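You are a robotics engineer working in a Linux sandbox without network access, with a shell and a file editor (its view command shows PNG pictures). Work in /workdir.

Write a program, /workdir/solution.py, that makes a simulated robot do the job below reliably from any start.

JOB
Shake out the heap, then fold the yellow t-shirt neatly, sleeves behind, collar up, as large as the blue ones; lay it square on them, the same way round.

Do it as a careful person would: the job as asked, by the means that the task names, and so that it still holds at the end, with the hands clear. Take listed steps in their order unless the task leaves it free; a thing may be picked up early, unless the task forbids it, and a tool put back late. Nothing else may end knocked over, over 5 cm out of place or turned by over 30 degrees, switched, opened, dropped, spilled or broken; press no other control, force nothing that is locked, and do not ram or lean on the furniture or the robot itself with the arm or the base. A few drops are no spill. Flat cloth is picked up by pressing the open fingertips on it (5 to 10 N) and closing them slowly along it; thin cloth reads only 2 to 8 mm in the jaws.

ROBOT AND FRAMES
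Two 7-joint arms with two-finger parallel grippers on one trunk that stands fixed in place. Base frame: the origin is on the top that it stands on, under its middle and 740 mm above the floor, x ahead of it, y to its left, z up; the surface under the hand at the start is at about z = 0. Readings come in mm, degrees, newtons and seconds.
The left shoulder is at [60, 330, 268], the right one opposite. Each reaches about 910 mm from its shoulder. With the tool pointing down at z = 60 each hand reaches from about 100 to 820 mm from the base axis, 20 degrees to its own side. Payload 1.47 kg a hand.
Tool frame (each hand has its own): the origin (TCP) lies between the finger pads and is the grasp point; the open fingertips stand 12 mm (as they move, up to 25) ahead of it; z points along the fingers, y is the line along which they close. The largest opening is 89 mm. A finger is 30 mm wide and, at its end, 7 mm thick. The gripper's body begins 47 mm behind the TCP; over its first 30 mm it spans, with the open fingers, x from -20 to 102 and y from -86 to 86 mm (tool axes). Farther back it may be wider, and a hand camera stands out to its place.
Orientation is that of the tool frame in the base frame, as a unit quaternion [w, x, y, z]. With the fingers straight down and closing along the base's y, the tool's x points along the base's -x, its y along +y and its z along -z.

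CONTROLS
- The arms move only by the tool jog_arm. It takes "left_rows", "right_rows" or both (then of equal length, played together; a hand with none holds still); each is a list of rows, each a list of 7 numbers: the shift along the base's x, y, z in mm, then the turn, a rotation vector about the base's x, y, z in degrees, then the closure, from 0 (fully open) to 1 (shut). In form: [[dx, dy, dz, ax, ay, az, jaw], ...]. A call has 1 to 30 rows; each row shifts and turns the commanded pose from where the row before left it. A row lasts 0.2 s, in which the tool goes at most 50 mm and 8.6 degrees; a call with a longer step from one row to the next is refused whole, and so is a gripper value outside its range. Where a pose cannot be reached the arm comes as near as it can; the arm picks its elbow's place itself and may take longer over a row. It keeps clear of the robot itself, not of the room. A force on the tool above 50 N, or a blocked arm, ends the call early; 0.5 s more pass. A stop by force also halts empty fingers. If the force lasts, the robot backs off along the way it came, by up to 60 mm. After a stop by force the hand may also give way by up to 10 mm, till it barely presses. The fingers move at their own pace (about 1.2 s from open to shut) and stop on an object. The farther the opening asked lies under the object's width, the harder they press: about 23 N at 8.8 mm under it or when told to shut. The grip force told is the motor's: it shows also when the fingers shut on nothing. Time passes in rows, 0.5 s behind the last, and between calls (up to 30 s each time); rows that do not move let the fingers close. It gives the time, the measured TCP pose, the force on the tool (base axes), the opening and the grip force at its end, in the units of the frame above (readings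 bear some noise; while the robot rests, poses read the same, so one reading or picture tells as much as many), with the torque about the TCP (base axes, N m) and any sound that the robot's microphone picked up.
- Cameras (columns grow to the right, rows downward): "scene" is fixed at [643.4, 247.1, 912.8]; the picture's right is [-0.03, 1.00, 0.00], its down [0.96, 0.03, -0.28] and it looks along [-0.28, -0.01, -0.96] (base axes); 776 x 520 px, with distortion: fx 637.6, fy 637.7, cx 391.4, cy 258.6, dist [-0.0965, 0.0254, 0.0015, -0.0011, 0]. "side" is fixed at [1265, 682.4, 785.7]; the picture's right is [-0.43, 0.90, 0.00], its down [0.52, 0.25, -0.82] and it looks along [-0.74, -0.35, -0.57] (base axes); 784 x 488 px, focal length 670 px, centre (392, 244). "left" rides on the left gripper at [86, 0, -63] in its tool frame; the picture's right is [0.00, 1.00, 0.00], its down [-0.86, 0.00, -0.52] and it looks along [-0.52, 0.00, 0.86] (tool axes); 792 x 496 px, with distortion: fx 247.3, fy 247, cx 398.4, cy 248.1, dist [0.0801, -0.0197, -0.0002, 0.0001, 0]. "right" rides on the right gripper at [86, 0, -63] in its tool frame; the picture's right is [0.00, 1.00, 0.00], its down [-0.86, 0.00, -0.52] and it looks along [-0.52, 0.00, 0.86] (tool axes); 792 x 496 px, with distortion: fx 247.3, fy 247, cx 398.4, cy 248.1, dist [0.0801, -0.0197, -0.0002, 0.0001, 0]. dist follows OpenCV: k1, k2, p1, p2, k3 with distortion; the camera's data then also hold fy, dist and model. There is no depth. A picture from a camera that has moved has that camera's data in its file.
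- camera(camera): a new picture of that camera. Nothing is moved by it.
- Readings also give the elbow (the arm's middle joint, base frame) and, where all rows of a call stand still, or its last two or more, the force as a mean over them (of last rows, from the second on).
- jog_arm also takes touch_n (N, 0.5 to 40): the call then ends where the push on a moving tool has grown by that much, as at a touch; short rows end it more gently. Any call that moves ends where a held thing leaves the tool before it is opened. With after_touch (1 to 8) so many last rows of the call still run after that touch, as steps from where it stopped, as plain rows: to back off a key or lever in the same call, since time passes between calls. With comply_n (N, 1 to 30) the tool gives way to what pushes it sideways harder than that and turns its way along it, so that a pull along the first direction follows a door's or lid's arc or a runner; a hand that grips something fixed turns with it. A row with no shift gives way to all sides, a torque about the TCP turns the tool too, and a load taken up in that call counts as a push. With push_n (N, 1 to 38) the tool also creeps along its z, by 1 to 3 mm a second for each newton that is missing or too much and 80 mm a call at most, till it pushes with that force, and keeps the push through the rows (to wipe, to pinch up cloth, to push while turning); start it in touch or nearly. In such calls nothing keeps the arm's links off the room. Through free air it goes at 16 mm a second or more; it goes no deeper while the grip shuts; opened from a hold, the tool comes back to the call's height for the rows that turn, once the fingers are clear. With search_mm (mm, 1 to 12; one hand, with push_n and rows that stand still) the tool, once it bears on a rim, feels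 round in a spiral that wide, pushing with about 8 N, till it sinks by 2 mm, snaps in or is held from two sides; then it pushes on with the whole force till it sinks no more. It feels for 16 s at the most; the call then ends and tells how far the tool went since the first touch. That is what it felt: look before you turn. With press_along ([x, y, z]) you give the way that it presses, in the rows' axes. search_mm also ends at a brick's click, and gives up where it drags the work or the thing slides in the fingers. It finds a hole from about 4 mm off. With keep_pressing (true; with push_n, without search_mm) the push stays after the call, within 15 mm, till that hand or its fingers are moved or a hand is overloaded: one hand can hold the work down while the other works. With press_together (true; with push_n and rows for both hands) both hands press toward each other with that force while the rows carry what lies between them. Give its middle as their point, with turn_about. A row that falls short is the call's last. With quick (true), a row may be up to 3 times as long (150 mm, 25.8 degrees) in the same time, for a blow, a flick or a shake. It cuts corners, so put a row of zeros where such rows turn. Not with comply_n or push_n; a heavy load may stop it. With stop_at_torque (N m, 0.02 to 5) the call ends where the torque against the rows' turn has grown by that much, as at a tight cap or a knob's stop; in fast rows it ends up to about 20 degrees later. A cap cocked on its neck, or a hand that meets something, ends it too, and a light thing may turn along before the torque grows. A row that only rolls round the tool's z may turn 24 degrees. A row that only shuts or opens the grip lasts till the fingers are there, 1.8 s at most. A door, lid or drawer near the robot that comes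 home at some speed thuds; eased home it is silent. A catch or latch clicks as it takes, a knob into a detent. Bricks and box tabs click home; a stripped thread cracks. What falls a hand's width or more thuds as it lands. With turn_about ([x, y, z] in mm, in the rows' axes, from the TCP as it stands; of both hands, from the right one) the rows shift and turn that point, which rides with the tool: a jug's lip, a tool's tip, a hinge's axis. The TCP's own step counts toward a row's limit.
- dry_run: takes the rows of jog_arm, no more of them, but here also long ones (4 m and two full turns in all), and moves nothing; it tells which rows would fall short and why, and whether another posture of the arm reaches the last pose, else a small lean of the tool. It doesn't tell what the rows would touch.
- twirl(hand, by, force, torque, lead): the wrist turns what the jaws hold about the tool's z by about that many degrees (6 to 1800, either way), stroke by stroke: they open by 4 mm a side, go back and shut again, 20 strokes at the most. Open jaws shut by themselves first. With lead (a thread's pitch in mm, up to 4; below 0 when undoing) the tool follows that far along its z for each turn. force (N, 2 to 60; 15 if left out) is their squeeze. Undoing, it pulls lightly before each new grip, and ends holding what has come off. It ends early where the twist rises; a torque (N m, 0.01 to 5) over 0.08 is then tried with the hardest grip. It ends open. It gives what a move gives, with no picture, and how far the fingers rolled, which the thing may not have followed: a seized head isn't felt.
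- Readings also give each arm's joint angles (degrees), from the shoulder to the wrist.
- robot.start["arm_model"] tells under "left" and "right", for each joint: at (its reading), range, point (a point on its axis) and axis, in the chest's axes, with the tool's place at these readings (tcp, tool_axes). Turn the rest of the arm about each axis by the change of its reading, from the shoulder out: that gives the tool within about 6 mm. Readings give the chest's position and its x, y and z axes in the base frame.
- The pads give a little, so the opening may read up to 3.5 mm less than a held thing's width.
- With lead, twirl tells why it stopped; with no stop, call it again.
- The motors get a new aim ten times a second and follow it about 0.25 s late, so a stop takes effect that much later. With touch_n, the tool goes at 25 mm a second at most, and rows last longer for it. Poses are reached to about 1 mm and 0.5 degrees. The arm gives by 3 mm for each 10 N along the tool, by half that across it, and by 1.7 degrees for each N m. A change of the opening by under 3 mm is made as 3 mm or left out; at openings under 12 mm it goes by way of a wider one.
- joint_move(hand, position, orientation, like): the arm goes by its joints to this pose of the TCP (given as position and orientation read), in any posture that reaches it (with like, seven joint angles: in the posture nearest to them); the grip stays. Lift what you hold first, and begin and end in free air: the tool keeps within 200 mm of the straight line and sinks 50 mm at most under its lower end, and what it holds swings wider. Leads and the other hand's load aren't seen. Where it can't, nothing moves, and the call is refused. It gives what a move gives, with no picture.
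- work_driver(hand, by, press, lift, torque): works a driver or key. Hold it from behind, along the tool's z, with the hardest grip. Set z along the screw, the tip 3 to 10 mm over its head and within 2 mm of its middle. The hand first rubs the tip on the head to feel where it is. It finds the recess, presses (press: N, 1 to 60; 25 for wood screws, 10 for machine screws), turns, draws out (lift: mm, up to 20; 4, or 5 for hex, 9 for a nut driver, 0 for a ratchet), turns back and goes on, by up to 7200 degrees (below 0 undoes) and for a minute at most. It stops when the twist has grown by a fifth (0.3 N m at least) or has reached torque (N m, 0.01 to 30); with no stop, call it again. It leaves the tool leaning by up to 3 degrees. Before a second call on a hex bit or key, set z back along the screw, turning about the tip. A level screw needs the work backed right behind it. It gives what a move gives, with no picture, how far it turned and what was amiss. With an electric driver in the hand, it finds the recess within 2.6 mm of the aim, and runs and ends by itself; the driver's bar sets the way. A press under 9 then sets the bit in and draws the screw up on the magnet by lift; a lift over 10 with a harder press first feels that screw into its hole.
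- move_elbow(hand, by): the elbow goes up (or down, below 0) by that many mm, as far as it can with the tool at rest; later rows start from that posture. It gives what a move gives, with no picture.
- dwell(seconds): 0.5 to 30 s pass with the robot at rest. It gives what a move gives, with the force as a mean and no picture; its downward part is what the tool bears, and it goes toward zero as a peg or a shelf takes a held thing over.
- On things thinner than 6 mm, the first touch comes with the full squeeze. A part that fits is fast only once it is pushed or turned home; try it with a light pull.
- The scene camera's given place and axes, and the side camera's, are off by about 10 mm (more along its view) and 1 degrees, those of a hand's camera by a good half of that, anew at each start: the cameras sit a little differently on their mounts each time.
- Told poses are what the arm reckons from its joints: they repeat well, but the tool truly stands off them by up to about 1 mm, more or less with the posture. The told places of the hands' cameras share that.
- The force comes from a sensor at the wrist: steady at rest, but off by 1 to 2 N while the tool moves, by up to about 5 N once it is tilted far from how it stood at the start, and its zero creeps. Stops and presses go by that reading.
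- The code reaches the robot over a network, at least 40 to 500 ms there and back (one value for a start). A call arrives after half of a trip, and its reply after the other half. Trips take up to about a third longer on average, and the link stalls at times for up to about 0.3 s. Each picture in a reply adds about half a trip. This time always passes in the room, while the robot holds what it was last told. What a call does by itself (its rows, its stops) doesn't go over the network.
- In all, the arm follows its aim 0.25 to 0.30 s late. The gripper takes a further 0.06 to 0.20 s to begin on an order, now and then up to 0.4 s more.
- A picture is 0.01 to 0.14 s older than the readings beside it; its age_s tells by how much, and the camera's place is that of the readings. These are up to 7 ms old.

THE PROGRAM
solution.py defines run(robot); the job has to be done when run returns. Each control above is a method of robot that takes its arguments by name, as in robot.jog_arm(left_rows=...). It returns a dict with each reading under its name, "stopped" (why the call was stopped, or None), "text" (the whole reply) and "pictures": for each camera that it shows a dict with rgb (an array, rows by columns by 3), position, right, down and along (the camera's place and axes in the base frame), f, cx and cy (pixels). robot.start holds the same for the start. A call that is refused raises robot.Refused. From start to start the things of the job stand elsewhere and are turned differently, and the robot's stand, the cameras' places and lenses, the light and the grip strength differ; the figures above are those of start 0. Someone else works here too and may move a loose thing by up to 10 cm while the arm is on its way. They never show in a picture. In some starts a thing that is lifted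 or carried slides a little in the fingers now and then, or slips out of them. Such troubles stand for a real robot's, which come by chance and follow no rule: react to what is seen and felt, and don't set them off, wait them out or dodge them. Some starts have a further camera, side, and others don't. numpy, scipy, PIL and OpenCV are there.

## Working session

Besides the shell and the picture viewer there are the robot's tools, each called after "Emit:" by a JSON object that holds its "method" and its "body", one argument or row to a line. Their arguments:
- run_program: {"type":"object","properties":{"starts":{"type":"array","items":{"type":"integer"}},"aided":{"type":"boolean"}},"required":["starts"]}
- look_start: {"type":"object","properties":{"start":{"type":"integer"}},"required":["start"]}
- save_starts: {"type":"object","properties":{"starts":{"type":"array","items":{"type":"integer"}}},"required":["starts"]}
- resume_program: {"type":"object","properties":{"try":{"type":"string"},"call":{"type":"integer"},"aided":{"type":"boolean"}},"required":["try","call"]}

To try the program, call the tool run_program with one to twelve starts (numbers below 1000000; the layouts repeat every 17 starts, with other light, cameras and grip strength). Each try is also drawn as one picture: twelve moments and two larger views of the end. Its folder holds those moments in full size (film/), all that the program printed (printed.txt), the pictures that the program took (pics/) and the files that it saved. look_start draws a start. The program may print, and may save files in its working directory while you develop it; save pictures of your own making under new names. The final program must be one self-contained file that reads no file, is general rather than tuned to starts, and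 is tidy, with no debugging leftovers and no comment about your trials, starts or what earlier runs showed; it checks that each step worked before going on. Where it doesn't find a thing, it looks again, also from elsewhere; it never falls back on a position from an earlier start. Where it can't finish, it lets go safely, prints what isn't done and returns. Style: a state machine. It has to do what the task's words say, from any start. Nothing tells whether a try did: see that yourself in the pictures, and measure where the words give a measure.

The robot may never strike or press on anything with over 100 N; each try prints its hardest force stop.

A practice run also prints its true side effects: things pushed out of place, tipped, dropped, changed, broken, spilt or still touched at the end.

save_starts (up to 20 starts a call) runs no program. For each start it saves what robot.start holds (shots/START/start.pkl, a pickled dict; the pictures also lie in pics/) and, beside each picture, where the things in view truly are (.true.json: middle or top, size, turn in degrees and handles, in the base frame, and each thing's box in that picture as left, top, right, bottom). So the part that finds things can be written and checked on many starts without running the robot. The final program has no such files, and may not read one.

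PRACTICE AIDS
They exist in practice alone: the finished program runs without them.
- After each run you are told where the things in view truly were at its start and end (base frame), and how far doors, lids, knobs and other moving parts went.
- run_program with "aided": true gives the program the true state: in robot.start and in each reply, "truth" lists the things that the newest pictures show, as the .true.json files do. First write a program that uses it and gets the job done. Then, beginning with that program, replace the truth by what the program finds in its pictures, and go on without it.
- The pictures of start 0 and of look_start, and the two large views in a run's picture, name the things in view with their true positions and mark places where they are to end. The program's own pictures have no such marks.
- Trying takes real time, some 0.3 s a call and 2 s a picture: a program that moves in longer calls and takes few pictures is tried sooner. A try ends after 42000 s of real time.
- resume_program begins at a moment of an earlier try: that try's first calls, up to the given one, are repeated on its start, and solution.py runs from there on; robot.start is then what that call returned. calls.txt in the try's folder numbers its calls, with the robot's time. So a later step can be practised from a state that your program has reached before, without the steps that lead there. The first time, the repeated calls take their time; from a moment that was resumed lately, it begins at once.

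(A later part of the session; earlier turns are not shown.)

```bash
cd /workdir; cat dev/lab.py; cat q/done/24.py
```

```text
"""resume experiments: the next file in /workdir/q is run"""
import sys,os; sys.path.insert(0,'/workdir/dev')
import lib,traceback
from lib import *
from aid import Logged,chart_picture
class Wrap:
    def __init__(s,robot,n):
        s.r=robot; s.Refused=robot.Refused; s.start={**start(n),**{k:v for k,v in robot.start.items() if k!='pictures'}}
    def __getattr__(s,name): return getattr(s.r,name)
class Lab:
    def __init__(s,robot,n):
        s.robot=Logged(Wrap(robot,n)); s.robot.t=s.robot.start.get('time',0); s.body=Body(s.robot); s.room=Room(*ROOMS[n%17]); s.k=0
        s.room.pile=Box([-900,-900,0],0,(215,244),41)
        for h in HANDS: s.body.opening[h]=0.0 if s.body.width(h)<12 else WIDEST if s.body.width(h)>85 else s.body.width(h)
        s._h=None
    @property
    def handler(s):
        if s._h is None: s._h=Handler(s.body,s.room)
        return s._h
    def view(s,camera): return Handler.view(s,camera)
    def rows(s,hands=HANDS): return Rows(s.body,list(hands))
    def grip(s,tag=''):
        print('  GRIP',tag,*['%s w%.1f g%.0f z%.1f f%s'%(h[0],s.body.width(h),s.body.now[h+'_gripper_force'],s.body.pose(h)[0][2],np.array(s.body.now[h+'_force'])) for h in HANDS],flush=True)
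    def snap(s,tag,cameras=HANDS):
        out=[]
        for c in cameras:
            v=s.view(c); s.k+=1; cv2.imwrite(f'p{s.k:02d}_{tag}_{c}.jpg',v.rgb[...,::-1],[1,93]); out.append(v)
        return out
    def chart(s,tag,views,centre,half=330,height=4,marks=()):
        c=Chart(np.array(centre,float),half,views,s.room,height,step=max(half/220,.7)); s.k+=1
        im=chart_picture(c,None,marks); cv2.putText(im,tag,(4,16),0,.55,(255,255,255),2); cv2.imwrite(f'c{s.k:02d}_{tag}.jpg',im); return c
    def edge(s,hand,point,outward,view=None):
        """the true edge near a point, from the hand's picture"""
        view=view or s.view(hand); t=np.arange(-30,30,.5); across=np.cross(UP,outward)
        pts=at_height(point,3)+t[None,:,None]*outward+np.arange(-10,11,5)[:,None,None]*across
        y=cv2.remap(yellowness(view.rgb),view.project(pts),None,cv2.INTER_LINEAR)>0
        d=np.median(y.sum(1))*.5-30; print('  edge',hand,d); return at_height(point,0)+d*outward
    def frame_for(s,hand,outward,roll=0.,pitch=0.):
        """tool down, closing across an edge, nearest to the present yaw; roll lowers the outer finger"""
        now=bearing(s.body.pose(hand)[1][:,0]); yaw=now+wrap(2*(bearing(outward)+90-now))/2
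        return spin(np.radians(pitch)*tool_down(yaw)[:,1])@tool_down(yaw,roll,bearing(-outward))
def run(robot):
    for f in sorted(glob.glob('/workdir/q/*.py')):
        g=f.replace('/q/','/q/done/')
        try: os.rename(f,g)
        except OSError: continue
        print('EXPERIMENT',os.path.basename(f),time.strftime('%H:%M:%S'))
        env=dict(globals()); env['robot']=robot
        try: exec(open(g).read(),env)
        except Exception: traceback.print_exc(file=sys.stdout)
        print('END',time.strftime('%H:%M:%S')); return
F1=Frame([628,334,0],157.7)
def pinch(L,spec,close,force=7,rest=3,snap=True):
    """spec: hand -> dict(at, out, opening, margin, roll, along) ; close: openings of the closing rows"""
    hover={}
    for h,p in spec.items():
        out=p['out']; p['frame']=L.frame_for(h,np.cross(UP,out) if p.get('along') else out,p.get('roll',0),p.get('pitch',0))
        hover[h]=(at_height(p['at'],85),p['frame'])
    L.rows(spec).to(hover,240,{h:p['opening'] for h,p in spec.items()},2).play()
    near={}
    for h,p in spec.items():
        e=L.edge(h,p['at'],p['out']); mid=e+p['out']*(p['margin']-(15 if p.get('along') else p['opening']/2)); near[h]=(at_height(mid,p.get('z',4)+9),p['frame'])
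    L.rows(spec).to(near,120).play()
    r=L.rows(spec).rest(rest); n=len(close)
    for k,gap in enumerate(close):
        r.by({h:-p['out']*p['opening']/2*p.get('shift',.8)*(not p.get('along'))/n for h,p in spec.items()},opening=float(gap))
    r.play(push_n=force,press_along=[0,0,-1]); L.grip('shut')
    if snap: L.snap('shut',spec)
def pinch2(L,spec,close=(0,),force=7,rest=3,refine=True):
    """spec: hand -> dict(at, out, opening, depth, skew, roll, pitch)"""
    hover={}
    for h,p in spec.items():
        p['axis']=heading(bearing(p['out'])+p.get('skew',0)); p['frame']=L.frame_for(h,p['axis'],p.get('roll',0),p.get('pitch',0)); p.setdefault('opening',30)
        hover[h]=(at_height(p['at'],p.get('z',0)+70),p['frame'])
    L.rows(spec).to(hover,240,{h:p['opening'] for h,p in spec.items()},2).play()
    near={}
    for h,p in spec.items():
        p['edge']=L.edge(h,p['at'],p['out']) if refine else p['at']; mid=p['edge']-p['out']*p.get('depth',10)
        near[h]=(at_height(mid,p.get('z',0)+p.get('above',9)+15*abs(np.sin(np.radians(p.get('pitch',0))))+20*abs(np.sin(np.radians(p.get('roll',0))))),p['frame'])
    L.rows(spec).to(near,150).play()
    r=L.rows(spec).rest(rest); n=len(close)
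    for k,gap in enumerate(close):
        r.by({h:-p['axis']*(p['axis']@p['out'])*p['opening']/2*p.get('shift',.8)/n for h,p in spec.items()},opening=float(gap))
    r.play(push_n=force,press_along=[0,0,-1]); L.grip('shut')
def probe(L,spec,tag,**k):
    print('PROBE',tag,{h:{a:b for a,b in p.items() if a not in('at','out')} for h,p in spec.items()})
    pinch2(L,spec,**k); L.rows(spec).by(35*UP,180).play(); L.grip('up'); L.snap(tag,spec)
    L.rows(spec).by({h:-32*UP+p['out']*12 for h,p in spec.items()},180).by(0*UP,opening=30.).by(40*UP).play()

class X(Lab):
    """experiments with the real handler"""
    def __init__(s,robot,n,pile):
        super().__init__(robot,n); s.room.pile=Box([pile[0],pile[1],0],pile[2],(210,233),41.); s.eyes=Eyes(s.handler); s.outline=None
        s.cam='side' if 'side' in s.robot.start['pictures'] else 'scene'
    def see(s,tag,points,height=4,frame=None,half=330,lines=()):
        s.outline,s.views=s.eyes.shirt(points,height); c=Chart(s.outline.centre,half,s.views,s.room,height,step=half/330); s.k+=1
        im=chart_picture(c,s.outline); cv2.putText(im,tag,(4,16),0,.55,(255,255,255),2); cv2.imwrite(f'c{s.k:02d}_{tag}.jpg',im)
        pickle.dump((s.outline,s.views),open(f'see_{tag}.pkl','wb')); print('  SEE',tag,'area',s.outline.area,s.robot.yellow and {k:s.robot.yellow.get(k) for k in('size','top_z','lies_open','own_corners','neck')},flush=True)
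    def take(s,grips,courses,height=4):
        s.handler.approach(courses)
        for h,c in courses.items():
            if s.outline is not None:
                d=s.eyes.aim(h,grips[h].middle,s.outline,height); print('  AIM',h,d); c.positions=c.positions+d
        s.handler.pinch(grips,courses); s.grip('shut')
    def side(s,tag): s.snap(tag,[s.cam])
def describe(courses):
    for h,c in courses.items():
        print('  COURSE',h,'strain %.1f'%c.strain)
        for p,f in zip(c.positions,c.frames): print('      ',p.round(),'yaw %.0f lean %.0f toward %.0f'%(bearing(f[:,0]),np.degrees(np.arccos(-f[2,2])),bearing(f[:,2])))
def hh_lay(L,frame,spot,shake=False,tension=3.):
    h=L.handler; S=Spots.__new__(Spots); S.handler=h
    sides=dict(zip(HANDS,(1,-1) if frame.side[1]>0 else (-1,1)))
    grips={k:Grip(frame.at([sides[k]*158,0])+3*UP,-frame.up) for k in HANDS}
    shares=np.array([1,.7,.35,0]); paths={}
    for k in HANDS:
        o=(1 if (spot.side[1]>0)==(k=='left') else -1)*168; paths[k]=spot.at(np.c_[o+0*shares,25+shares*520])+(shares*450+12)[:,None]*UP
    c=h.plan(S.lay_keys(grips,spot,paths)); describe(c); L.take(grips,c)
    L.rows().by(25*UP,130).along(c,[2],300).along(c,[3,4],420).play(); L.grip('top')
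    h.stretch(c,5); L.grip('stretched'); L.side('hang')
    L.rows().along(c,[5],240).along(c,[6],300).play(); L.grip('mid'); L.side('mid')
    L.rows().along(c,[7,8],300).play(); L.grip('down'); L.side('down'); L.snap('down')
    h.let_go(c)
def fold(L,grips,targets,tag,keys=None,height=5,speed=170):
    h=L.handler; p=h.plan_any([o for _,o in h.hands_for(list(zip(grips,targets)))],keys or fold_keys); g,c=p; describe(c); L.take(g,c,height)
    n=len(next(iter(c.values())).positions)
    L.rows(c).along(c,range(2,5),speed).play(); L.side(tag+'_mid')
    L.rows(c).along(c,range(5,n-2),speed).play(); L.grip('over'); L.snap(tag+'_over',[*c,L.cam]); h.let_go(c)
def mirror(frame,grip,axis,line,z):
    p=frame.local(grip.held); p[axis]=2*line-p[axis]; return frame.at(p)+z*UP

def drop(frame,gap): return np.abs(frame[2,:2])@[15,gap/2+7]
def let_go2(L,c):
    gap=max(L.body.width(h) for h in c)+20; up={h:(sag(x.frames[-3],gap+6)-sag(x.frames[-3],0))*UP for h,x in c.items()}
    (L.rows(c).by({h:u+.5*UP for h,u in up.items()},opening=gap,least=2).to({h:(x.positions[-2]+up[h],x.frames[-2]) for h,x in c.items()},120)
      .to(poses(c,-1),250,WIDEST).play())
def hh_lay2(L,frame,spot):
    h=L.handler; sides=dict(zip(HANDS,(1,-1) if frame.side[1]>0 else (-1,1))); keys={}; hem=100-np.mean([L.outline.extent(frame.at([x,100]),-frame.up) for x in(-140,140)]); print('hem',hem)
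    grips={k:Grip(frame.at([sides[k]*L.outline.extent(frame.at([0,16]),sides[k]*frame.side),hem+4])+3*UP,sides[k]*frame.side) for k in HANDS}
    span=norm(grips['left'].held-grips['right'].held); mid=(grips['left'].held+grips['right'].held)/2; print('span',span)
    a0=bearing(grips['left'].held-grips['right'].held); ends={k:(1 if (spot.side[1]>0)==(k=='left') else -1) for k in HANDS}; turn=wrap(bearing(ends['left']*spot.side)-a0)
    top=spot.at([0,535])+462*UP
    for k,g in grips.items():
        s=1 if k=='left' else -1; yaw=g.yaws(h.bases[k])[0]; ks=g.keys(yaw,h.bases[k])
        for sh,he in((.1,.3),(.55,.8),(1,1)): ks.append(Key(at_height(mid+sh*(top-mid)+s*heading(a0+sh*turn)*(span/2-4+10*sh),he*462),yaw+sh*turn,85*he,40*he+35,40))
        out=ends[k]*spot.side
        for sh,w,roll,pitch in((.7,10,75,60),(.35,10,55,55),(.08,8,35,40)): ks.append(Key(spot.at([0,15+sh*520])+out*(span/2+w)+(sh*450+12)*UP,yaw+turn,roll,pitch,30))
        way=unit(out-.5*spot.up); end=spot.at([0,13])+out*(span/2)+10*UP
        ks+=[Key(p,yaw+turn,12,25,20,-22*way) for p in(end,end+30*way,end+30*way+HOVER*UP)]; keys[k]=ks
    c=h.plan(keys); describe(c); L.take(grips,c)
    L.rows().by(25*UP,130).along(c,[2],300).along(c,[3,4],420).rest(1).along(c,[5,6,7,8],300).play(); L.grip('down'); L.snap('down',[*HANDS,L.cam]); let_go2(L,c)
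def hh_lay3(L,frame,spot,alpha=40):
    h=L.handler; sides=dict(zip(HANDS,(1,-1) if frame.side[1]>0 else (-1,1))); keys={}; hem=100-np.mean([L.outline.extent(frame.at([x,100]),-frame.up) for x in(-140,140)])
    grips={k:Grip(frame.at([s*(L.outline.extent(frame.at([0,25]),s*frame.side)-1),hem+1])+3*UP,heading(frame.angle+180+s*alpha),12) for k,s in sides.items()}
    span=norm(grips['left'].held-grips['right'].held); mid=(grips['left'].held+grips['right'].held)/2; print('span',span)
    a0=bearing(grips['left'].held-grips['right'].held); ends={k:(1 if (spot.side[1]>0)==(k=='left') else -1) for k in HANDS}; turn=wrap(bearing(ends['left']*spot.side)-a0)
    top=spot.at([0,535])+462*UP
    for first in(0,1):
      for second in(0,1):
        for (k,g),pick in zip(grips.items(),(first,second)):
            s=1 if k=='left' else -1; yaw=g.yaws(h.bases[k])[-pick]; ks=g.keys(yaw,h.bases[k])
            twist=turn-wrap(2*(yaw-a0))*(ends[k]!=sides[k]); print(k,'yaw',yaw,'twist',twist)
            for sh,he in((.1,.3),(.55,.8),(1,1)): ks.append(Key(at_height(mid+sh*(top-mid)+s*heading(a0+sh*turn)*(span/2-4+10*sh),he*462),yaw+sh*(turn+twist)/2,85*he,40*he+35,40))
            out=ends[k]*spot.side
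            for sh,w,roll,pitch in((.7,10,75,60),(.35,10,55,55),(.08,8,35,40)): ks.append(Key(spot.at([0,15+sh*520])+out*(span/2+w)+(sh*450+12)*UP,yaw+twist+sh*(turn-twist)/2,roll,pitch,20+30*sh))
            way=heading(spot.angle+180+ends[k]*alpha); end=spot.at([0,15])+out*(span/2)+8*UP
            ks+=[Key(p,yaw+twist,22,25,15,-22*way) for p in(end,end+28*way,end+28*way+HOVER*UP)]; keys[k]=ks
        c=h.plan(keys)
        if c: break
      if c: break
    describe(c); L.take(grips,c); L.snap('shut',HANDS)
    L.rows().by(25*UP,130).along(c,[2],300).along(c,[3,4],420).rest(1).along(c,[5,6,7,8],300).play(); L.grip('down'); L.snap('down',[*HANDS,L.cam]); let_go2(L,c)
def fold2(L,grips,targets,tag,height=5,speed=200,snap=False):
    h=L.handler; g,c=next(filter(None,(h.plan_any([o for _,o in h.hands_for(list(zip(grips,targets)))],fold_keys) for _ in range(5)))); describe(c); L.take(g,c,height)
    n=len(next(iter(c.values())).positions)
    if snap: L.rows(c).along(c,range(2,5),speed).play(); L.snap(tag+'_mid',[*c,L.cam])
    L.rows(c).along(c,range(5 if snap else 2,n-2),speed).play(); L.grip('over'); L.snap(tag+'_over',[*c,L.cam][:3 if snap else 1]); let_go2(L,c)
def refit(L,F,folds,busy):
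    p=pattern(folds); p=p[(p[:,0]*busy<70)&(np.abs(p[:,0])<175)]; F=fit_pattern(L.outline,p,[F]); print('  FRAME',F.origin,round(F.angle,1),*[side_profile(L.outline,F,s)[1][::2] for s in(1,-1)],sep='\n   '); return F
def hang_keys(g,aim,yaw,base):
    goal,ahead,z=aim; turn=wrap(bearing(ahead)-bearing(g.outward)); ks=g.keys(yaw,base); top=goal-ahead*235+(z+225)*UP
    ks+=[Key(g.held+g.outward*70+35*UP,yaw,15,30,10),Key(g.held-g.outward*40+200*UP,yaw,25,30,15),Key(g.held-g.outward*80+290*UP,yaw,25,30,15),Key(top+40*UP,yaw+turn,25,30,10),Key(top,yaw+turn,20,25,8)]
    ks+=[Key(goal-ahead*d+(z+e)*UP,yaw+turn,12,20,6,-l*ahead) for d,e,l in((130,135,12),(50,55,22),(0,16,26),(-25,20,26),(-25,120,12))]
    return ks

def tip(outline,near,outward,radius=60):
    rim=outline.rim[norm(outline.rim-at_height(near,0))<radius]; out=rim@outward; w=np.maximum(out-out.max()+14,0); p=w@rim/w.sum()
    return p+outward*(out.max()-p@outward)
def fold_keys3(grip,aim,yaw,base):
    target,crease,pull=aim; way=target-grip.held; radius=max(norm(way[:2])/2,28); twist=wrap(2*(crease-yaw)); ahead=heading(2*crease-bearing(grip.outward))
    arc=[(s,grip.held+s*way+e*radius*UP+pull*min(s*5,1,(1-s)*8)) for s,e in((.12,.33),(.3,.68),(.5,.85),(.7,.66),(.88,.31),(1,0))]; beyond=target+28*ahead
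    keys=grip.keys(yaw,base)
    for (s,p),lean in zip(arc+[(1,beyond+3*UP),(1,beyond+HOVER*UP)],FOLD_LEANS):
        forced=easy_lean(p-base); keys.append(Key(p,yaw+s*twist,6+lean+forced+.15*p[2],28+forced,15,-lean*max(1-forced/25,0)*ahead))
    return keys
def best_plan(h,jobs,keys):
    for _ in range(5):
        p=h.plan_any([o for _,o in h.hands_for(jobs)],keys)
        if p: return p
def do(L,plan,tag,height,speed,stops=()):
    g,c=plan; describe(c); L.take(g,c,height); n=len(next(iter(c.values())).positions); k=2
    for stop in (*stops,n-2):
        L.rows(c).along(c,range(k,stop),speed).play(); k=stop; L.grip(tag); L.snap(f'{tag}{stop}',[*c,L.cam] if stop<n-2 else [L.cam])
    let_go2(L,c)
def half(L,F,alpha=45,over=25,depth=13,z=22,pull=4):
    hem=100-np.mean([L.outline.extent(F.at([x,100]),-F.up) for x in(-80,0,80)]); jobs=[]; top=200+np.mean([L.outline.extent(F.at([x,200]),F.up) for x in(-54,54)]); print('hem',hem,'top',top)
    for s in(1,-1):
        out=heading(F.angle-s*alpha); g=Grip(tip(L.outline,F.at([s*110,450]),out)+6*UP,out,depth); jobs.append((g,(mirror(F,g,1,(hem+top-over)/2,z),F.angle+90,s*pull*F.side)))
    do(L,best_plan(L.handler,jobs,fold_keys3),'half',8,240,[5])
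def track_keys(grip,track,yaw,base):
    places,angles=track; keys=grip.keys(yaw,base); end=places[-1]+22*heading(angles[-1])
    for p,a in zip([*places,end+3*UP,end+HOVER*UP],[*angles,angles[-1],angles[-1]]):
        forced=easy_lean(p-base); keys.append(Key(p,yaw+a-angles[0],14+forced,25+forced,10,-28*max(1-forced/25,0)*heading(a)))
    return keys
def tow(L,g,length,turn,z=16,tag='tow'):
    n=max(int(length/60),2); a=bearing(g.outward)+np.linspace(0,turn,n+1); p=at_height(g.held,z)+25*g.outward+np.r_[[0*UP],np.cumsum(length/n*heading((a[1:]+a[:-1])/2),0)]
    do(L,best_plan(L.handler,[(g,(p,a))],track_keys),tag,15,150)
def look_packet(L,tag,at,angle,height=15):
    L.see(tag,ring(at,190),height,half=220); b=L.outline.box().facing(angle); print('BOX',tag,b.origin,round(b.angle,1),b.size); L.side(tag); return b
def lift_keys(grip,aim,yaw,base):
    b,goal,z=aim; local=b.local(grip.held); hang=b.size[1]/2+local[1]; turn=wrap(goal.angle-b.angle); wide=local+[4*np.sign(local[0]),0]; keys=grip.keys(yaw,base)
    for f,t,back,up in((b,0,.2*hang,.35*hang),(b,0,.7*hang,.9*hang),(b,0,.9*hang,hang+z+25),(goal,turn,hang+25,hang+z+25),(goal,turn,hang+15,.92*hang+z),(goal,turn,.55*hang,.55*hang+z),(goal,turn,.15*hang,.18*hang+z+12)):
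        keys.append(Key(f.at(wide-[0,back])+up*UP,yaw+t,15+.15*up,28+.1*up,20))
    ahead=heading(bearing(grip.outward)+turn); end=goal.at(local)+(z+16)*UP
    return keys+[Key(p,yaw+turn,20,25,12,-24*ahead) for p in(end,end+26*ahead+3*UP,end+26*ahead+HOVER*UP)]
def corner_grip(L,b,corner,alpha=45,depth=14,z=8):
    out=unit(b.side*corner[0]*np.sin(np.radians(alpha))+b.up*corner[1]*np.cos(np.radians(alpha))); return Grip(tip(L.outline,b.at(np.array(corner)*b.size/2),out)+z*UP,out,depth)
def fold_keys4(grip,aim,yaw,base,H=68):
    target,crease,pull=aim; way=target-grip.held; twist=wrap(2*(crease-yaw)); ahead=heading(2*crease-bearing(grip.outward))
    arc=[(t,grip.held+s*way+e*H*UP+pull*min(s*5,1,(1-s)*8)) for s,e,t in((.08,.5,.05),(.22,.95,.22),(.5,1,.6),(.78,.85,.9),(.92,.4,1),(1,0,1))]; beyond=target+28*ahead
    keys=grip.keys(yaw,base)
    for (t,p),lean in zip(arc+[(1,beyond+3*UP),(1,beyond+HOVER*UP)],(0,8,18,22,24,24,24,12)):
        forced=easy_lean(p-base); keys.append(Key(p,yaw+t*twist,14+forced+.1*p[2],24+forced,15,-lean*max(1-forced/35,0)*ahead))
    return keys
L=X(robot,1,(287,59,164))
if hasattr(robot,'c'): L.see('start',F1.at(pattern())[pattern()[:,1]<330])
else: L.outline=pickle.load(open(glob.glob('/workdir/runs/015*/see_start.pkl')[0],'rb'))[0]
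F=fit_pattern(L.outline,pattern()[pattern()[:,1]<230],[F1]); print(F.origin,F.angle)
spot=Frame([258,380,0],344); hh_lay3(L,F,spot); L.see('laid',spot.at(pattern())); h=L.handler
sp=Spread(L.outline,L.views,1); F=sp.frame; print('SPREAD',F.origin,F.angle,np.array(sp.flaws)*10,sp.face,getattr(sp,'contrast',None)); folds={}
def job(F,side,what):
    ups,outs=side_profile(L.outline,F,side); hem=100-L.outline.extent(F.at([side*130,100]),-F.up)
    if what=='s': k=(outs-500*((ups<290)|(ups>400))).argmax(); g=Grip(F.at([side*(outs[k]-3),ups[k]])+3*UP,side*F.side)
    elif what=='h': g=Grip(F.at([side*L.outline.extent(F.at([0,hem+16]),side*F.side),hem+16])+3*UP,side*F.side,9)
    else: k=(outs-ups/20).argmax(); g=Grip(F.at([side*outs[k],ups[k]+6])+3*UP,side*F.side,np.clip((outs[k]-107)/2.2,8,11))
    x,y=F.local(g.held); return g,F.at([side*min(218-side*x,side*x-10),y])+(11+12*(what=='s' and side<0))*UP
for side in(1,-1):
    jobs=[job(F,side,w) for w in 'hs']
    todo=['hs'] if h.plan_any([o for _,o in h.hands_for(jobs)],fold_keys) else ['h','s']
    for n,what in enumerate(todo+['x']):
        if what=='x' and side_profile(L.outline,F,side)[1].max()<124: break
        fold2(L,*zip(*[job(F,side,w) for w in what]),f's{side}_{what}')
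        L.see(f's{side}_{what}',F.at(pattern()),6); F=refit(L,F,folds,side)
    folds[side]=np.median(side_profile(L.outline,F,side)[1])
F=refit(L,F,folds,0); F=Frame(F.at([(folds[1]-folds[-1])/2,0]),F.angle); hem=100-L.outline.extent(F.at([0,100]),-F.up)
for xs in((84,-84),(78,-78),(70,-84),(84,-70),(70,-70)):
    g=[Grip(F.at([x,200+L.outline.extent(F.at((x,200)),F.up)])+5*UP,F.up,12) for x in xs]; t=[mirror(F,x,1,237+hem/2,24) for x in g]
    if h.plan_any([o for _,o in h.hands_for(list(zip(g,t)))],fold_keys): break
fold2(L,g,t,'half',height=8,speed=240,snap=True); L.see('half',ring(F.at([0,117]),190),15,half=220)
b=L.outline.box().facing(F.angle+180); print('BOX',b.origin,b.angle,b.size); L.side('packet')
pile=L.room.pile; g=Grip(b.origin-b.up*L.outline.extent(b.origin,-b.up)+5*UP,-b.up,14); goal=pile.at([0,-116+30])
g,c=h.plan_any([o for _,o in h.hands_for([(g,(goal,-pile.up,41))])],hang_keys); describe(c); L.take(g,c,15)
L.rows(c).along(c,[2],120).play(); L.snap('dragged',[*c,L.cam])
L.rows(c).along(c,[3,4],220).play(); L.grip('hang'); L.snap('hang',[*HANDS,'scene',L.cam])
L.rows(c).along(c,[5,6],200).rest(2).along(c,[7,8,9],200).play(); L.snap('laid',[*c,L.cam]); let_go2(L,c)
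L.see('pile',ring(pile.origin,190),55,half=220); b=L.outline.box().facing(pile.angle); print('BOX',pile.local(b.origin),b.angle-pile.angle,b.size); L.side('end')
```

```bash
cd /workdir; cat src/d_sight.py
```

```text
# ---------------------------------------------------------------- seeing

FINGER_SPHERES = np.array([(0, side * y, z - TIP, r) for side in (-1, 1)
                           for y, z, r in ((49, 3, 15), (50, -14, 17), (54, -32, 21), (72, -48, 24))]
                          + [(0, 0, -110, 44)], float)
POLE_SPHERES = np.array([(*(np.array(a) + t * np.subtract(b, a)), radius + 8) for a, b, radius in POLE
                         for t in np.linspace(0, 1, int(norm(np.subtract(b, a)) / radius) + 2)])


def tints(rgb, blur=0.8):
    """Warmth (yellow against blue), redness (red against green) and brightness of each pixel."""
    smooth = cv2.GaussianBlur(rgb.astype(np.float32), (0, 0), blur) + 3
    red, green, blue = np.moveaxis(np.log(smooth), -1, 0)
    return (red + green) / 2 - blue, red - green, smooth.mean(2)


def yellowness(rgb):
    """Above 0 on the yellow shirt."""
    warmth, redness, brightness = tints(rgb)
    least = 0.54 - 0.14 * np.clip((35 - brightness) / 20, 0, 1)
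    return np.minimum(warmth - least, np.minimum(redness + 0.05, 0.3 + 0.2 * warmth - redness) * 3)


def blueness(rgb):
    """Above 0 on the blue shirts."""
    warmth, redness, _ = tints(rgb, 1.2)
    return np.minimum(-0.09 - warmth, -0.1 - redness)


def grey_warmth(warmth, redness, brightness):
    """The warmth of grey things in a picture: the colder of its two peaks, grey and wood."""
    usable = (brightness > 45) & (brightness < 235) & (redness > -0.2)
    counts, edges = np.histogram(warmth[usable], bins=120, range=(-0.4, 0.8))
    counts, levels = np.sqrt(ndi.gaussian_filter1d(counts.astype(float), 2.5)), (edges[1:] + edges[:-1]) / 2
    wood = ndi.maximum_filter1d(np.r_[counts[27:], np.zeros(27)], 11)
    score = (counts + 0.05 * counts.max()) * (wood + 0.25 * counts.max()) * np.exp(-((levels - 0.04) / 0.3) ** 2)
    return levels[score.argmax()]


def find_room(views, bases):
    """Fit the table's outline to the wood in the views; the walls are where no veined floor shows beyond it."""
    step = 6
    line = np.arange(-1410, 1411, step)
    cells = np.stack([*np.meshgrid(line, line, indexing="ij"), np.zeros((len(line),) * 2)], -1)
    wood, plain, veins = np.zeros((3,) + cells.shape[:2], np.float32)
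    for view in views:
        warmth, redness, brightness = tints(view.rgb, 1.2)
        warmth = warmth - grey_warmth(warmth, redness, brightness)
        telling = (brightness > 35) & (warmth > -0.2) & (warmth < 0.8) & (redness > -0.25)
        votes = np.where(telling, np.where(warmth > 0.135, 1, -1), 0).astype(np.float32)
        shade = np.log(view.rgb.mean(2, dtype=np.float32) + 5)
        grain = np.abs(cv2.GaussianBlur(shade, (0, 0), 1.5) - cv2.GaussianBlur(shade, (0, 0), 4))
        grain = cv2.medianBlur(np.clip(grain * 3000, 0, 255).astype(np.uint8), 31).astype(np.float32)
        pixels = view.project(cells)
        votes = cv2.remap(votes, pixels, None, cv2.INTER_NEAREST) * (norm(cells - view.position) < 3 * view.position[2])
        wood += votes > 0
        plain += votes < 0
        veins += (votes < 0) * cv2.remap(grain, pixels, None, cv2.INTER_NEAREST)
    score = np.where(wood > 0, 1, np.where(plain > 0, -0.6, 0)).astype(np.float32)
    fits = []
    for angle in np.arange(180.0):
        turned = cv2.warpAffine(score, cv2.getRotationMatrix2D((len(line) // 2,) * 2, -angle, 1), score.shape)
        inside = cv2.boxFilter(turned, -1, (int(TABLE_DEPTH / step), int(TABLE_LENGTH / step)),
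                               normalize=False, borderType=cv2.BORDER_CONSTANT)
        for base in bases:
            inside[np.abs(line - base @ heading(angle)) > TABLE_LENGTH / 2 - 30] = -1e8
            inside[:, np.abs(line - base @ heading(angle + 90)) > TABLE_DEPTH / 2 - 30] = -1e8
        i, j = np.unravel_index(inside.argmax(), inside.shape)
        fits.append((inside[i, j], angle, line[i], line[j]))
    _, angle, middle_u, middle_v = max(fits)
    u, v = cells @ heading(angle) - middle_u, cells @ heading(angle + 90) - middle_v
    known = (plain > 0) & (wood == 0)

    def floor_share(beyond, beside):
        strip = known & (beyond > 30) & (beyond < 300) & beside
        return (veins[strip] > 25 * plain[strip]).sum() / (50 + strip.sum())

    side = np.sign(sum(s * (floor_share(s * u - TABLE_LENGTH / 2, np.abs(v) < 300)
                            - floor_share(s * v - TABLE_DEPTH / 2, np.abs(u) < TABLE_LENGTH / 2)) for s in (1, -1))) or 1
    return Room(angle - 180 * (side < 0), side * middle_u + TABLE_LENGTH / 2, side * middle_v + TABLE_DEPTH / 2)


def unhidden(eye, points, spheres):
    """Whether each point can be seen from the eye past the spheres (x, y, z, radius). Eyes may be many."""
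    rays = points - eye[..., None, :]
    length = norm(rays)[..., None]
    centres = spheres[..., :3] - eye[..., None, :]
    along = rays @ np.swapaxes(centres, -1, -2) / length
    nearest = np.clip(along, 0, length)
    squares = (centres ** 2).sum(-1)[..., None, :] - 2 * along * nearest + nearest ** 2
    return (squares > spheres[..., None, :, 3] ** 2).all(-1)


def with_radii(centres, radii):
    return np.concatenate([centres, np.broadcast_to(radii[:, None], centres.shape[:-1] + (1,))], -1)


def own_blinds(centres, position, frame):
    """The spheres of an arm that can stand before its own hand camera."""
    fingers = position[..., None, :] + FINGER_SPHERES[:, :3] @ np.swapaxes(frame, -1, -2)
    return np.concatenate([with_radii(centres[..., :WRIST, :], RADII[:WRIST] + 10),
                           with_radii(fingers, FINGER_SPHERES[:, 3])], -2)


class Grid:
    """Level cells; columns run along the base's x, rows along its y."""

    def __init__(self, origin, step):
        self.origin, self.step = origin, step

    def index(self, points):
        return (np.asarray(points)[..., :2] - self.origin[:2]) / self.step

    def place(self, indices):
        indices = np.asarray(indices, float)
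        return np.concatenate([self.origin[:2] + indices * self.step, 0 * indices[..., :1]], -1)

    def at(self, values, points):
        column, row = np.moveaxis(self.index(points), -1, 0)
        found = ndi.map_coordinates(values, [np.ravel(row), np.ravel(column)], order=1, mode="nearest")
        return found.reshape(row.shape)


class Chart(Grid):
    """A square as seen from above, put together from views, the most trusted first.
    What it shows is taken to lie at a height over the table or, if draped, over the table and the pile."""

    def __init__(self, centre, half, views, room, height, draped=True, step=2.0):
        super().__init__(at_height(centre, height) - [half, half, 0], step)
        line = np.arange(int(2 * half / step) // 5 * 5) * step
        self.cells = self.origin + np.stack([*np.meshgrid(line, line), np.zeros((len(line),) * 2)], -1)
        self.cells[..., 2] += draped * room.ground(self.cells)
        self.near_table = room.on_table(self.cells) > -70
        self.source = np.full(self.cells.shape[:2], -1)
        self.layers = []
        coarse = self.cells[2::5, 2::5]
        for index, view in enumerate(views):
            pixels = view.project(self.cells)
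            clear = unhidden(view.position, coarse.reshape(-1, 3), view.blinds).reshape(coarse.shape[:2])
            if view.position[2] > SHELF_HEIGHT:
                for level in (SHELF_HEIGHT, min(SHELF_HEIGHT + 200, view.position[2])):
                    crossing = coarse + (view.position - coarse) * level / view.position[2]
                    clear &= crossing @ room.axes[1] < room.wall - SHELF_DEPTH - 15
            seen = np.kron(clear, np.ones((5, 5), bool))
            seen &= view.holds(pixels)
            self.source[seen & (self.source < 0)] = index
            self.layers.append((view, pixels))

    def merged(self, measure, unknown=-1):
        """A measure of the pictures, laid out on the chart."""
        layers = [cv2.remap(measure(view.rgb), pixels, None, cv2.INTER_LINEAR) for view, pixels in self.layers]
        merged = np.full_like(layers[0], unknown)
        for index, values in enumerate(layers):
            merged[self.source == index] = values[self.source == index]
        return merged

    def outline(self, colour, least=4000.0):
        """The outline of the largest patch of a colour, or None."""
        mask = largest_patch((self.merged(colour) > 0) & self.near_table)
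        return Outline(self, mask) if mask.sum() * self.step ** 2 > least else None

    def hidden(self, points):
        """Whether no view shows these points."""
        return self.at(np.pad(self.source[1:-1, 1:-1] < 0, 1, constant_values=True).astype(float), points) > 0


def largest_patch(mask):
    labels, count = ndi.label(ndi.binary_opening(mask, iterations=1))
    if not count:
        return np.zeros_like(mask)
    return ndi.binary_fill_holes(labels == np.bincount(labels.ravel())[1:].argmax() + 1)


class Outline:
    """The outline of a patch on a grid: its rim in steps of about 8 mm, with the way inward at each."""

    def __init__(self, grid, mask):
        self.grid, self.mask = grid, mask
        self.area = mask.sum() * grid.step ** 2
        inner, outer = (cv2.distanceTransform(m.astype(np.uint8), cv2.DIST_L2, 5) for m in (mask, ~mask))
        self.depth = (inner - outer - mask + 0.5) * grid.step
        stride = int(8 / grid.step)
        self.points = grid.place(np.argwhere(mask[::stride, ::stride])[:, ::-1] * stride)
        self.centre = self.points.mean(0)
        contour = max(cv2.findContours(mask.astype(np.uint8), cv2.RETR_EXTERNAL, cv2.CHAIN_APPROX_NONE)[0], key=len)
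        line = ndi.gaussian_filter1d(grid.place(contour[::-1, 0]), 3.5 / grid.step, axis=0, mode="wrap")
        line = np.r_[line, line[:1]]
        along = np.r_[0, np.cumsum(norm(np.diff(line, axis=0)))]
        steps = np.linspace(0, along[-1], max(int(along[-1] / 8), 8), endpoint=False)
        self.rim = np.stack([np.interp(steps, along, column) for column in line.T], 1)
        self.inward = np.cross(UP, unit(ndi.gaussian_filter1d(self.rim, 2.2, axis=0, order=1, mode="wrap")))

    def inside(self, points):
        """How far inside the outline the points lie."""
        return self.grid.at(self.depth, points)

    def extent(self, start, direction):
        """How far the patch reaches from a point in a direction."""
        steps = np.arange(0, 400.0)
        return np.max(steps[self.inside(start + steps[:, None] * direction) > 0], initial=0)

    def box(self, eye=None, height=0.0):
        """The rectangle along the patch's four edges. An eye beyond an edge also sees the flank under it."""
        angle = cv2.minAreaRect(self.rim[:, :2].astype(np.float32))[2]
        for _ in range(3):
            frame, edges, slopes = Frame(self.centre, angle), [], []
            for outward in heading(angle + np.array([-90.0, 0, 90, 180])):
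                out, along = (self.rim - frame.origin) @ outward, (self.rim - frame.origin) @ np.cross(UP, outward)
                on_edge = (out > 0) & (np.abs(along - (along.max() + along.min()) / 2) < 0.36 * np.ptp(along))
                edges.append(np.percentile(out[on_edge], 60))
                slopes.append(np.polyfit(along[on_edge], out[on_edge], 1)[0])
                if eye is not None:
                    edges[-1] -= max((eye - frame.origin) @ outward - edges[-1], 0) * height / eye[2]
            angle -= np.degrees(np.median(slopes))
        right, top, left, bottom = edges
        return Box(frame.at([(right - left) / 2, (top - bottom) / 2]), frame.angle, [right + left, top + bottom], height)

    def features(self):
        """The shape as seen from each point of the rim, in that point's own axes."""
        count = len(self.rim)
        axes = np.stack([self.inward, np.cross(self.inward, UP)], 1)
        steps = np.array([2, 4, 7, 12, 20, 34])
        steps = np.r_[steps, -steps]
        neighbours = self.rim[(np.arange(count)[:, None] + steps) % count] - self.rim[:, None]
        neighbours = neighbours @ np.swapaxes(axes, 1, 2) / (4.0 * np.abs(steps)[:, None])
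        radii = np.repeat([45.0, 95, 170, 270, 390], 9)
        fan = heading(np.outer([34, 30, 26, 20, 15], np.arange(-4, 5)).ravel())[:, :2] * radii[:, None]
        around = np.tanh(self.inside(self.rim[:, None] + fan @ axes) / (0.3 * radii))
        middle = (axes @ (self.centre - self.rim)[..., None])[..., 0] / 120
        whole = np.tile([self.area / 4e4 - 2.7, count / 50 - 3.5], (count, 1))
        return np.c_[neighbours.reshape(count, -1), around, middle, whole].astype(np.float32)


# The right half of the flat shirt's outline, from the middle of the hem.
HEM, ARMPIT, CUFF, SLEEVE_TIP = (170, 0), (170, 265), (206, 260), (262, 340)
SHOULDER_TIP, NECK_SIDE, NAPE = (149, 427), (54, 473), (0, 462)
LENGTH = NECK_SIDE[1]


def pattern(folds=None):
    """Points round the flat shirt. Folds tell for each side (1, -1) that is folded in how far out the fold lies."""
    halves = []
    for side in (1, -1):
        corners = [HEM, ARMPIT, CUFF, SLEEVE_TIP, SHOULDER_TIP]
        if folds and side in folds:
            corners = [(folds[side], 0), (folds[side], np.interp(folds[side], *zip(NECK_SIDE, SHOULDER_TIP)))]
        corners = np.array([(0, 0), *corners, NECK_SIDE, NAPE]) * [side, 1]
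        halves += [np.linspace(a, b, int(norm(b - a) / 15) + 1, endpoint=False) for a, b in zip(corners, corners[1:])]
    return np.concatenate(halves)


def fit_pattern(outline, points, guesses):
    """The frame near one of the guesses in which the points lie best on the outline."""
    def depths(pose):
        return np.r_[outline.inside(Frame([pose[0], pose[1], 0], pose[2] / 3).at(points)), 0.3 * (pose - first)]

    fits = []
    for guess in guesses:
        pose = first = np.r_[guess.origin[:2], 3 * guess.angle]
        for scale in (40, 7):
            fit = least_squares(depths, pose, loss="cauchy", f_scale=scale, max_nfev=25,
                                jac=lambda p: np.stack([depths(p + d) - depths(p - d) for d in np.eye(3)], 1) / 2)
            pose = fit.x
        fits.append((fit.cost, pose))
    pose = min(fits, key=lambda fit: fit[0])[1]
    return Frame([pose[0], pose[1], 0], pose[2] / 3)


def find_collar(views, frame, neck, height, play=24):
    """Look for the dark band of the front neckline under a point of the frame. Gives its contrast and its shift."""
    arc = np.radians(np.arange(-60, 61, 6.0))
    normal = np.stack([np.sin(arc), -np.cos(arc)], 1)
    shifts = np.stack(np.meshgrid(*[np.arange(-play, play + 1, 2.0)] * 2), -1).reshape(-1, 2)
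    best = (0.0, np.zeros(2))
    for view in views:
        probes = frame.at(neck + 70 * normal[::4]) + height * UP
        pixels = view.project(probes)
        if not (unhidden(view.position, probes, view.blinds).all() and view.holds(pixels).all()):
            continue
        shade = np.log(cv2.GaussianBlur(view.rgb.mean(2, dtype=np.float32), (0, 0), 1.1) + 5)
        for radius in (50, 58, 66):
            rings = [np.add(neck, [0, radius - 64]) + shifts[:, None] + (radius + d) * normal for d in (-11, 0, 11)]
            inner, band, outer = (cv2.remap(shade, view.project(frame.at(ring) + height * UP), None, cv2.INTER_LINEAR)
                                  for ring in rings)
            contrast = np.clip(np.minimum(inner, outer) - band, -0.1, 0.12).mean(1)
            best = max(best, (contrast.max(), shifts[contrast.argmax()]), key=lambda found: found[0])
    return best
```

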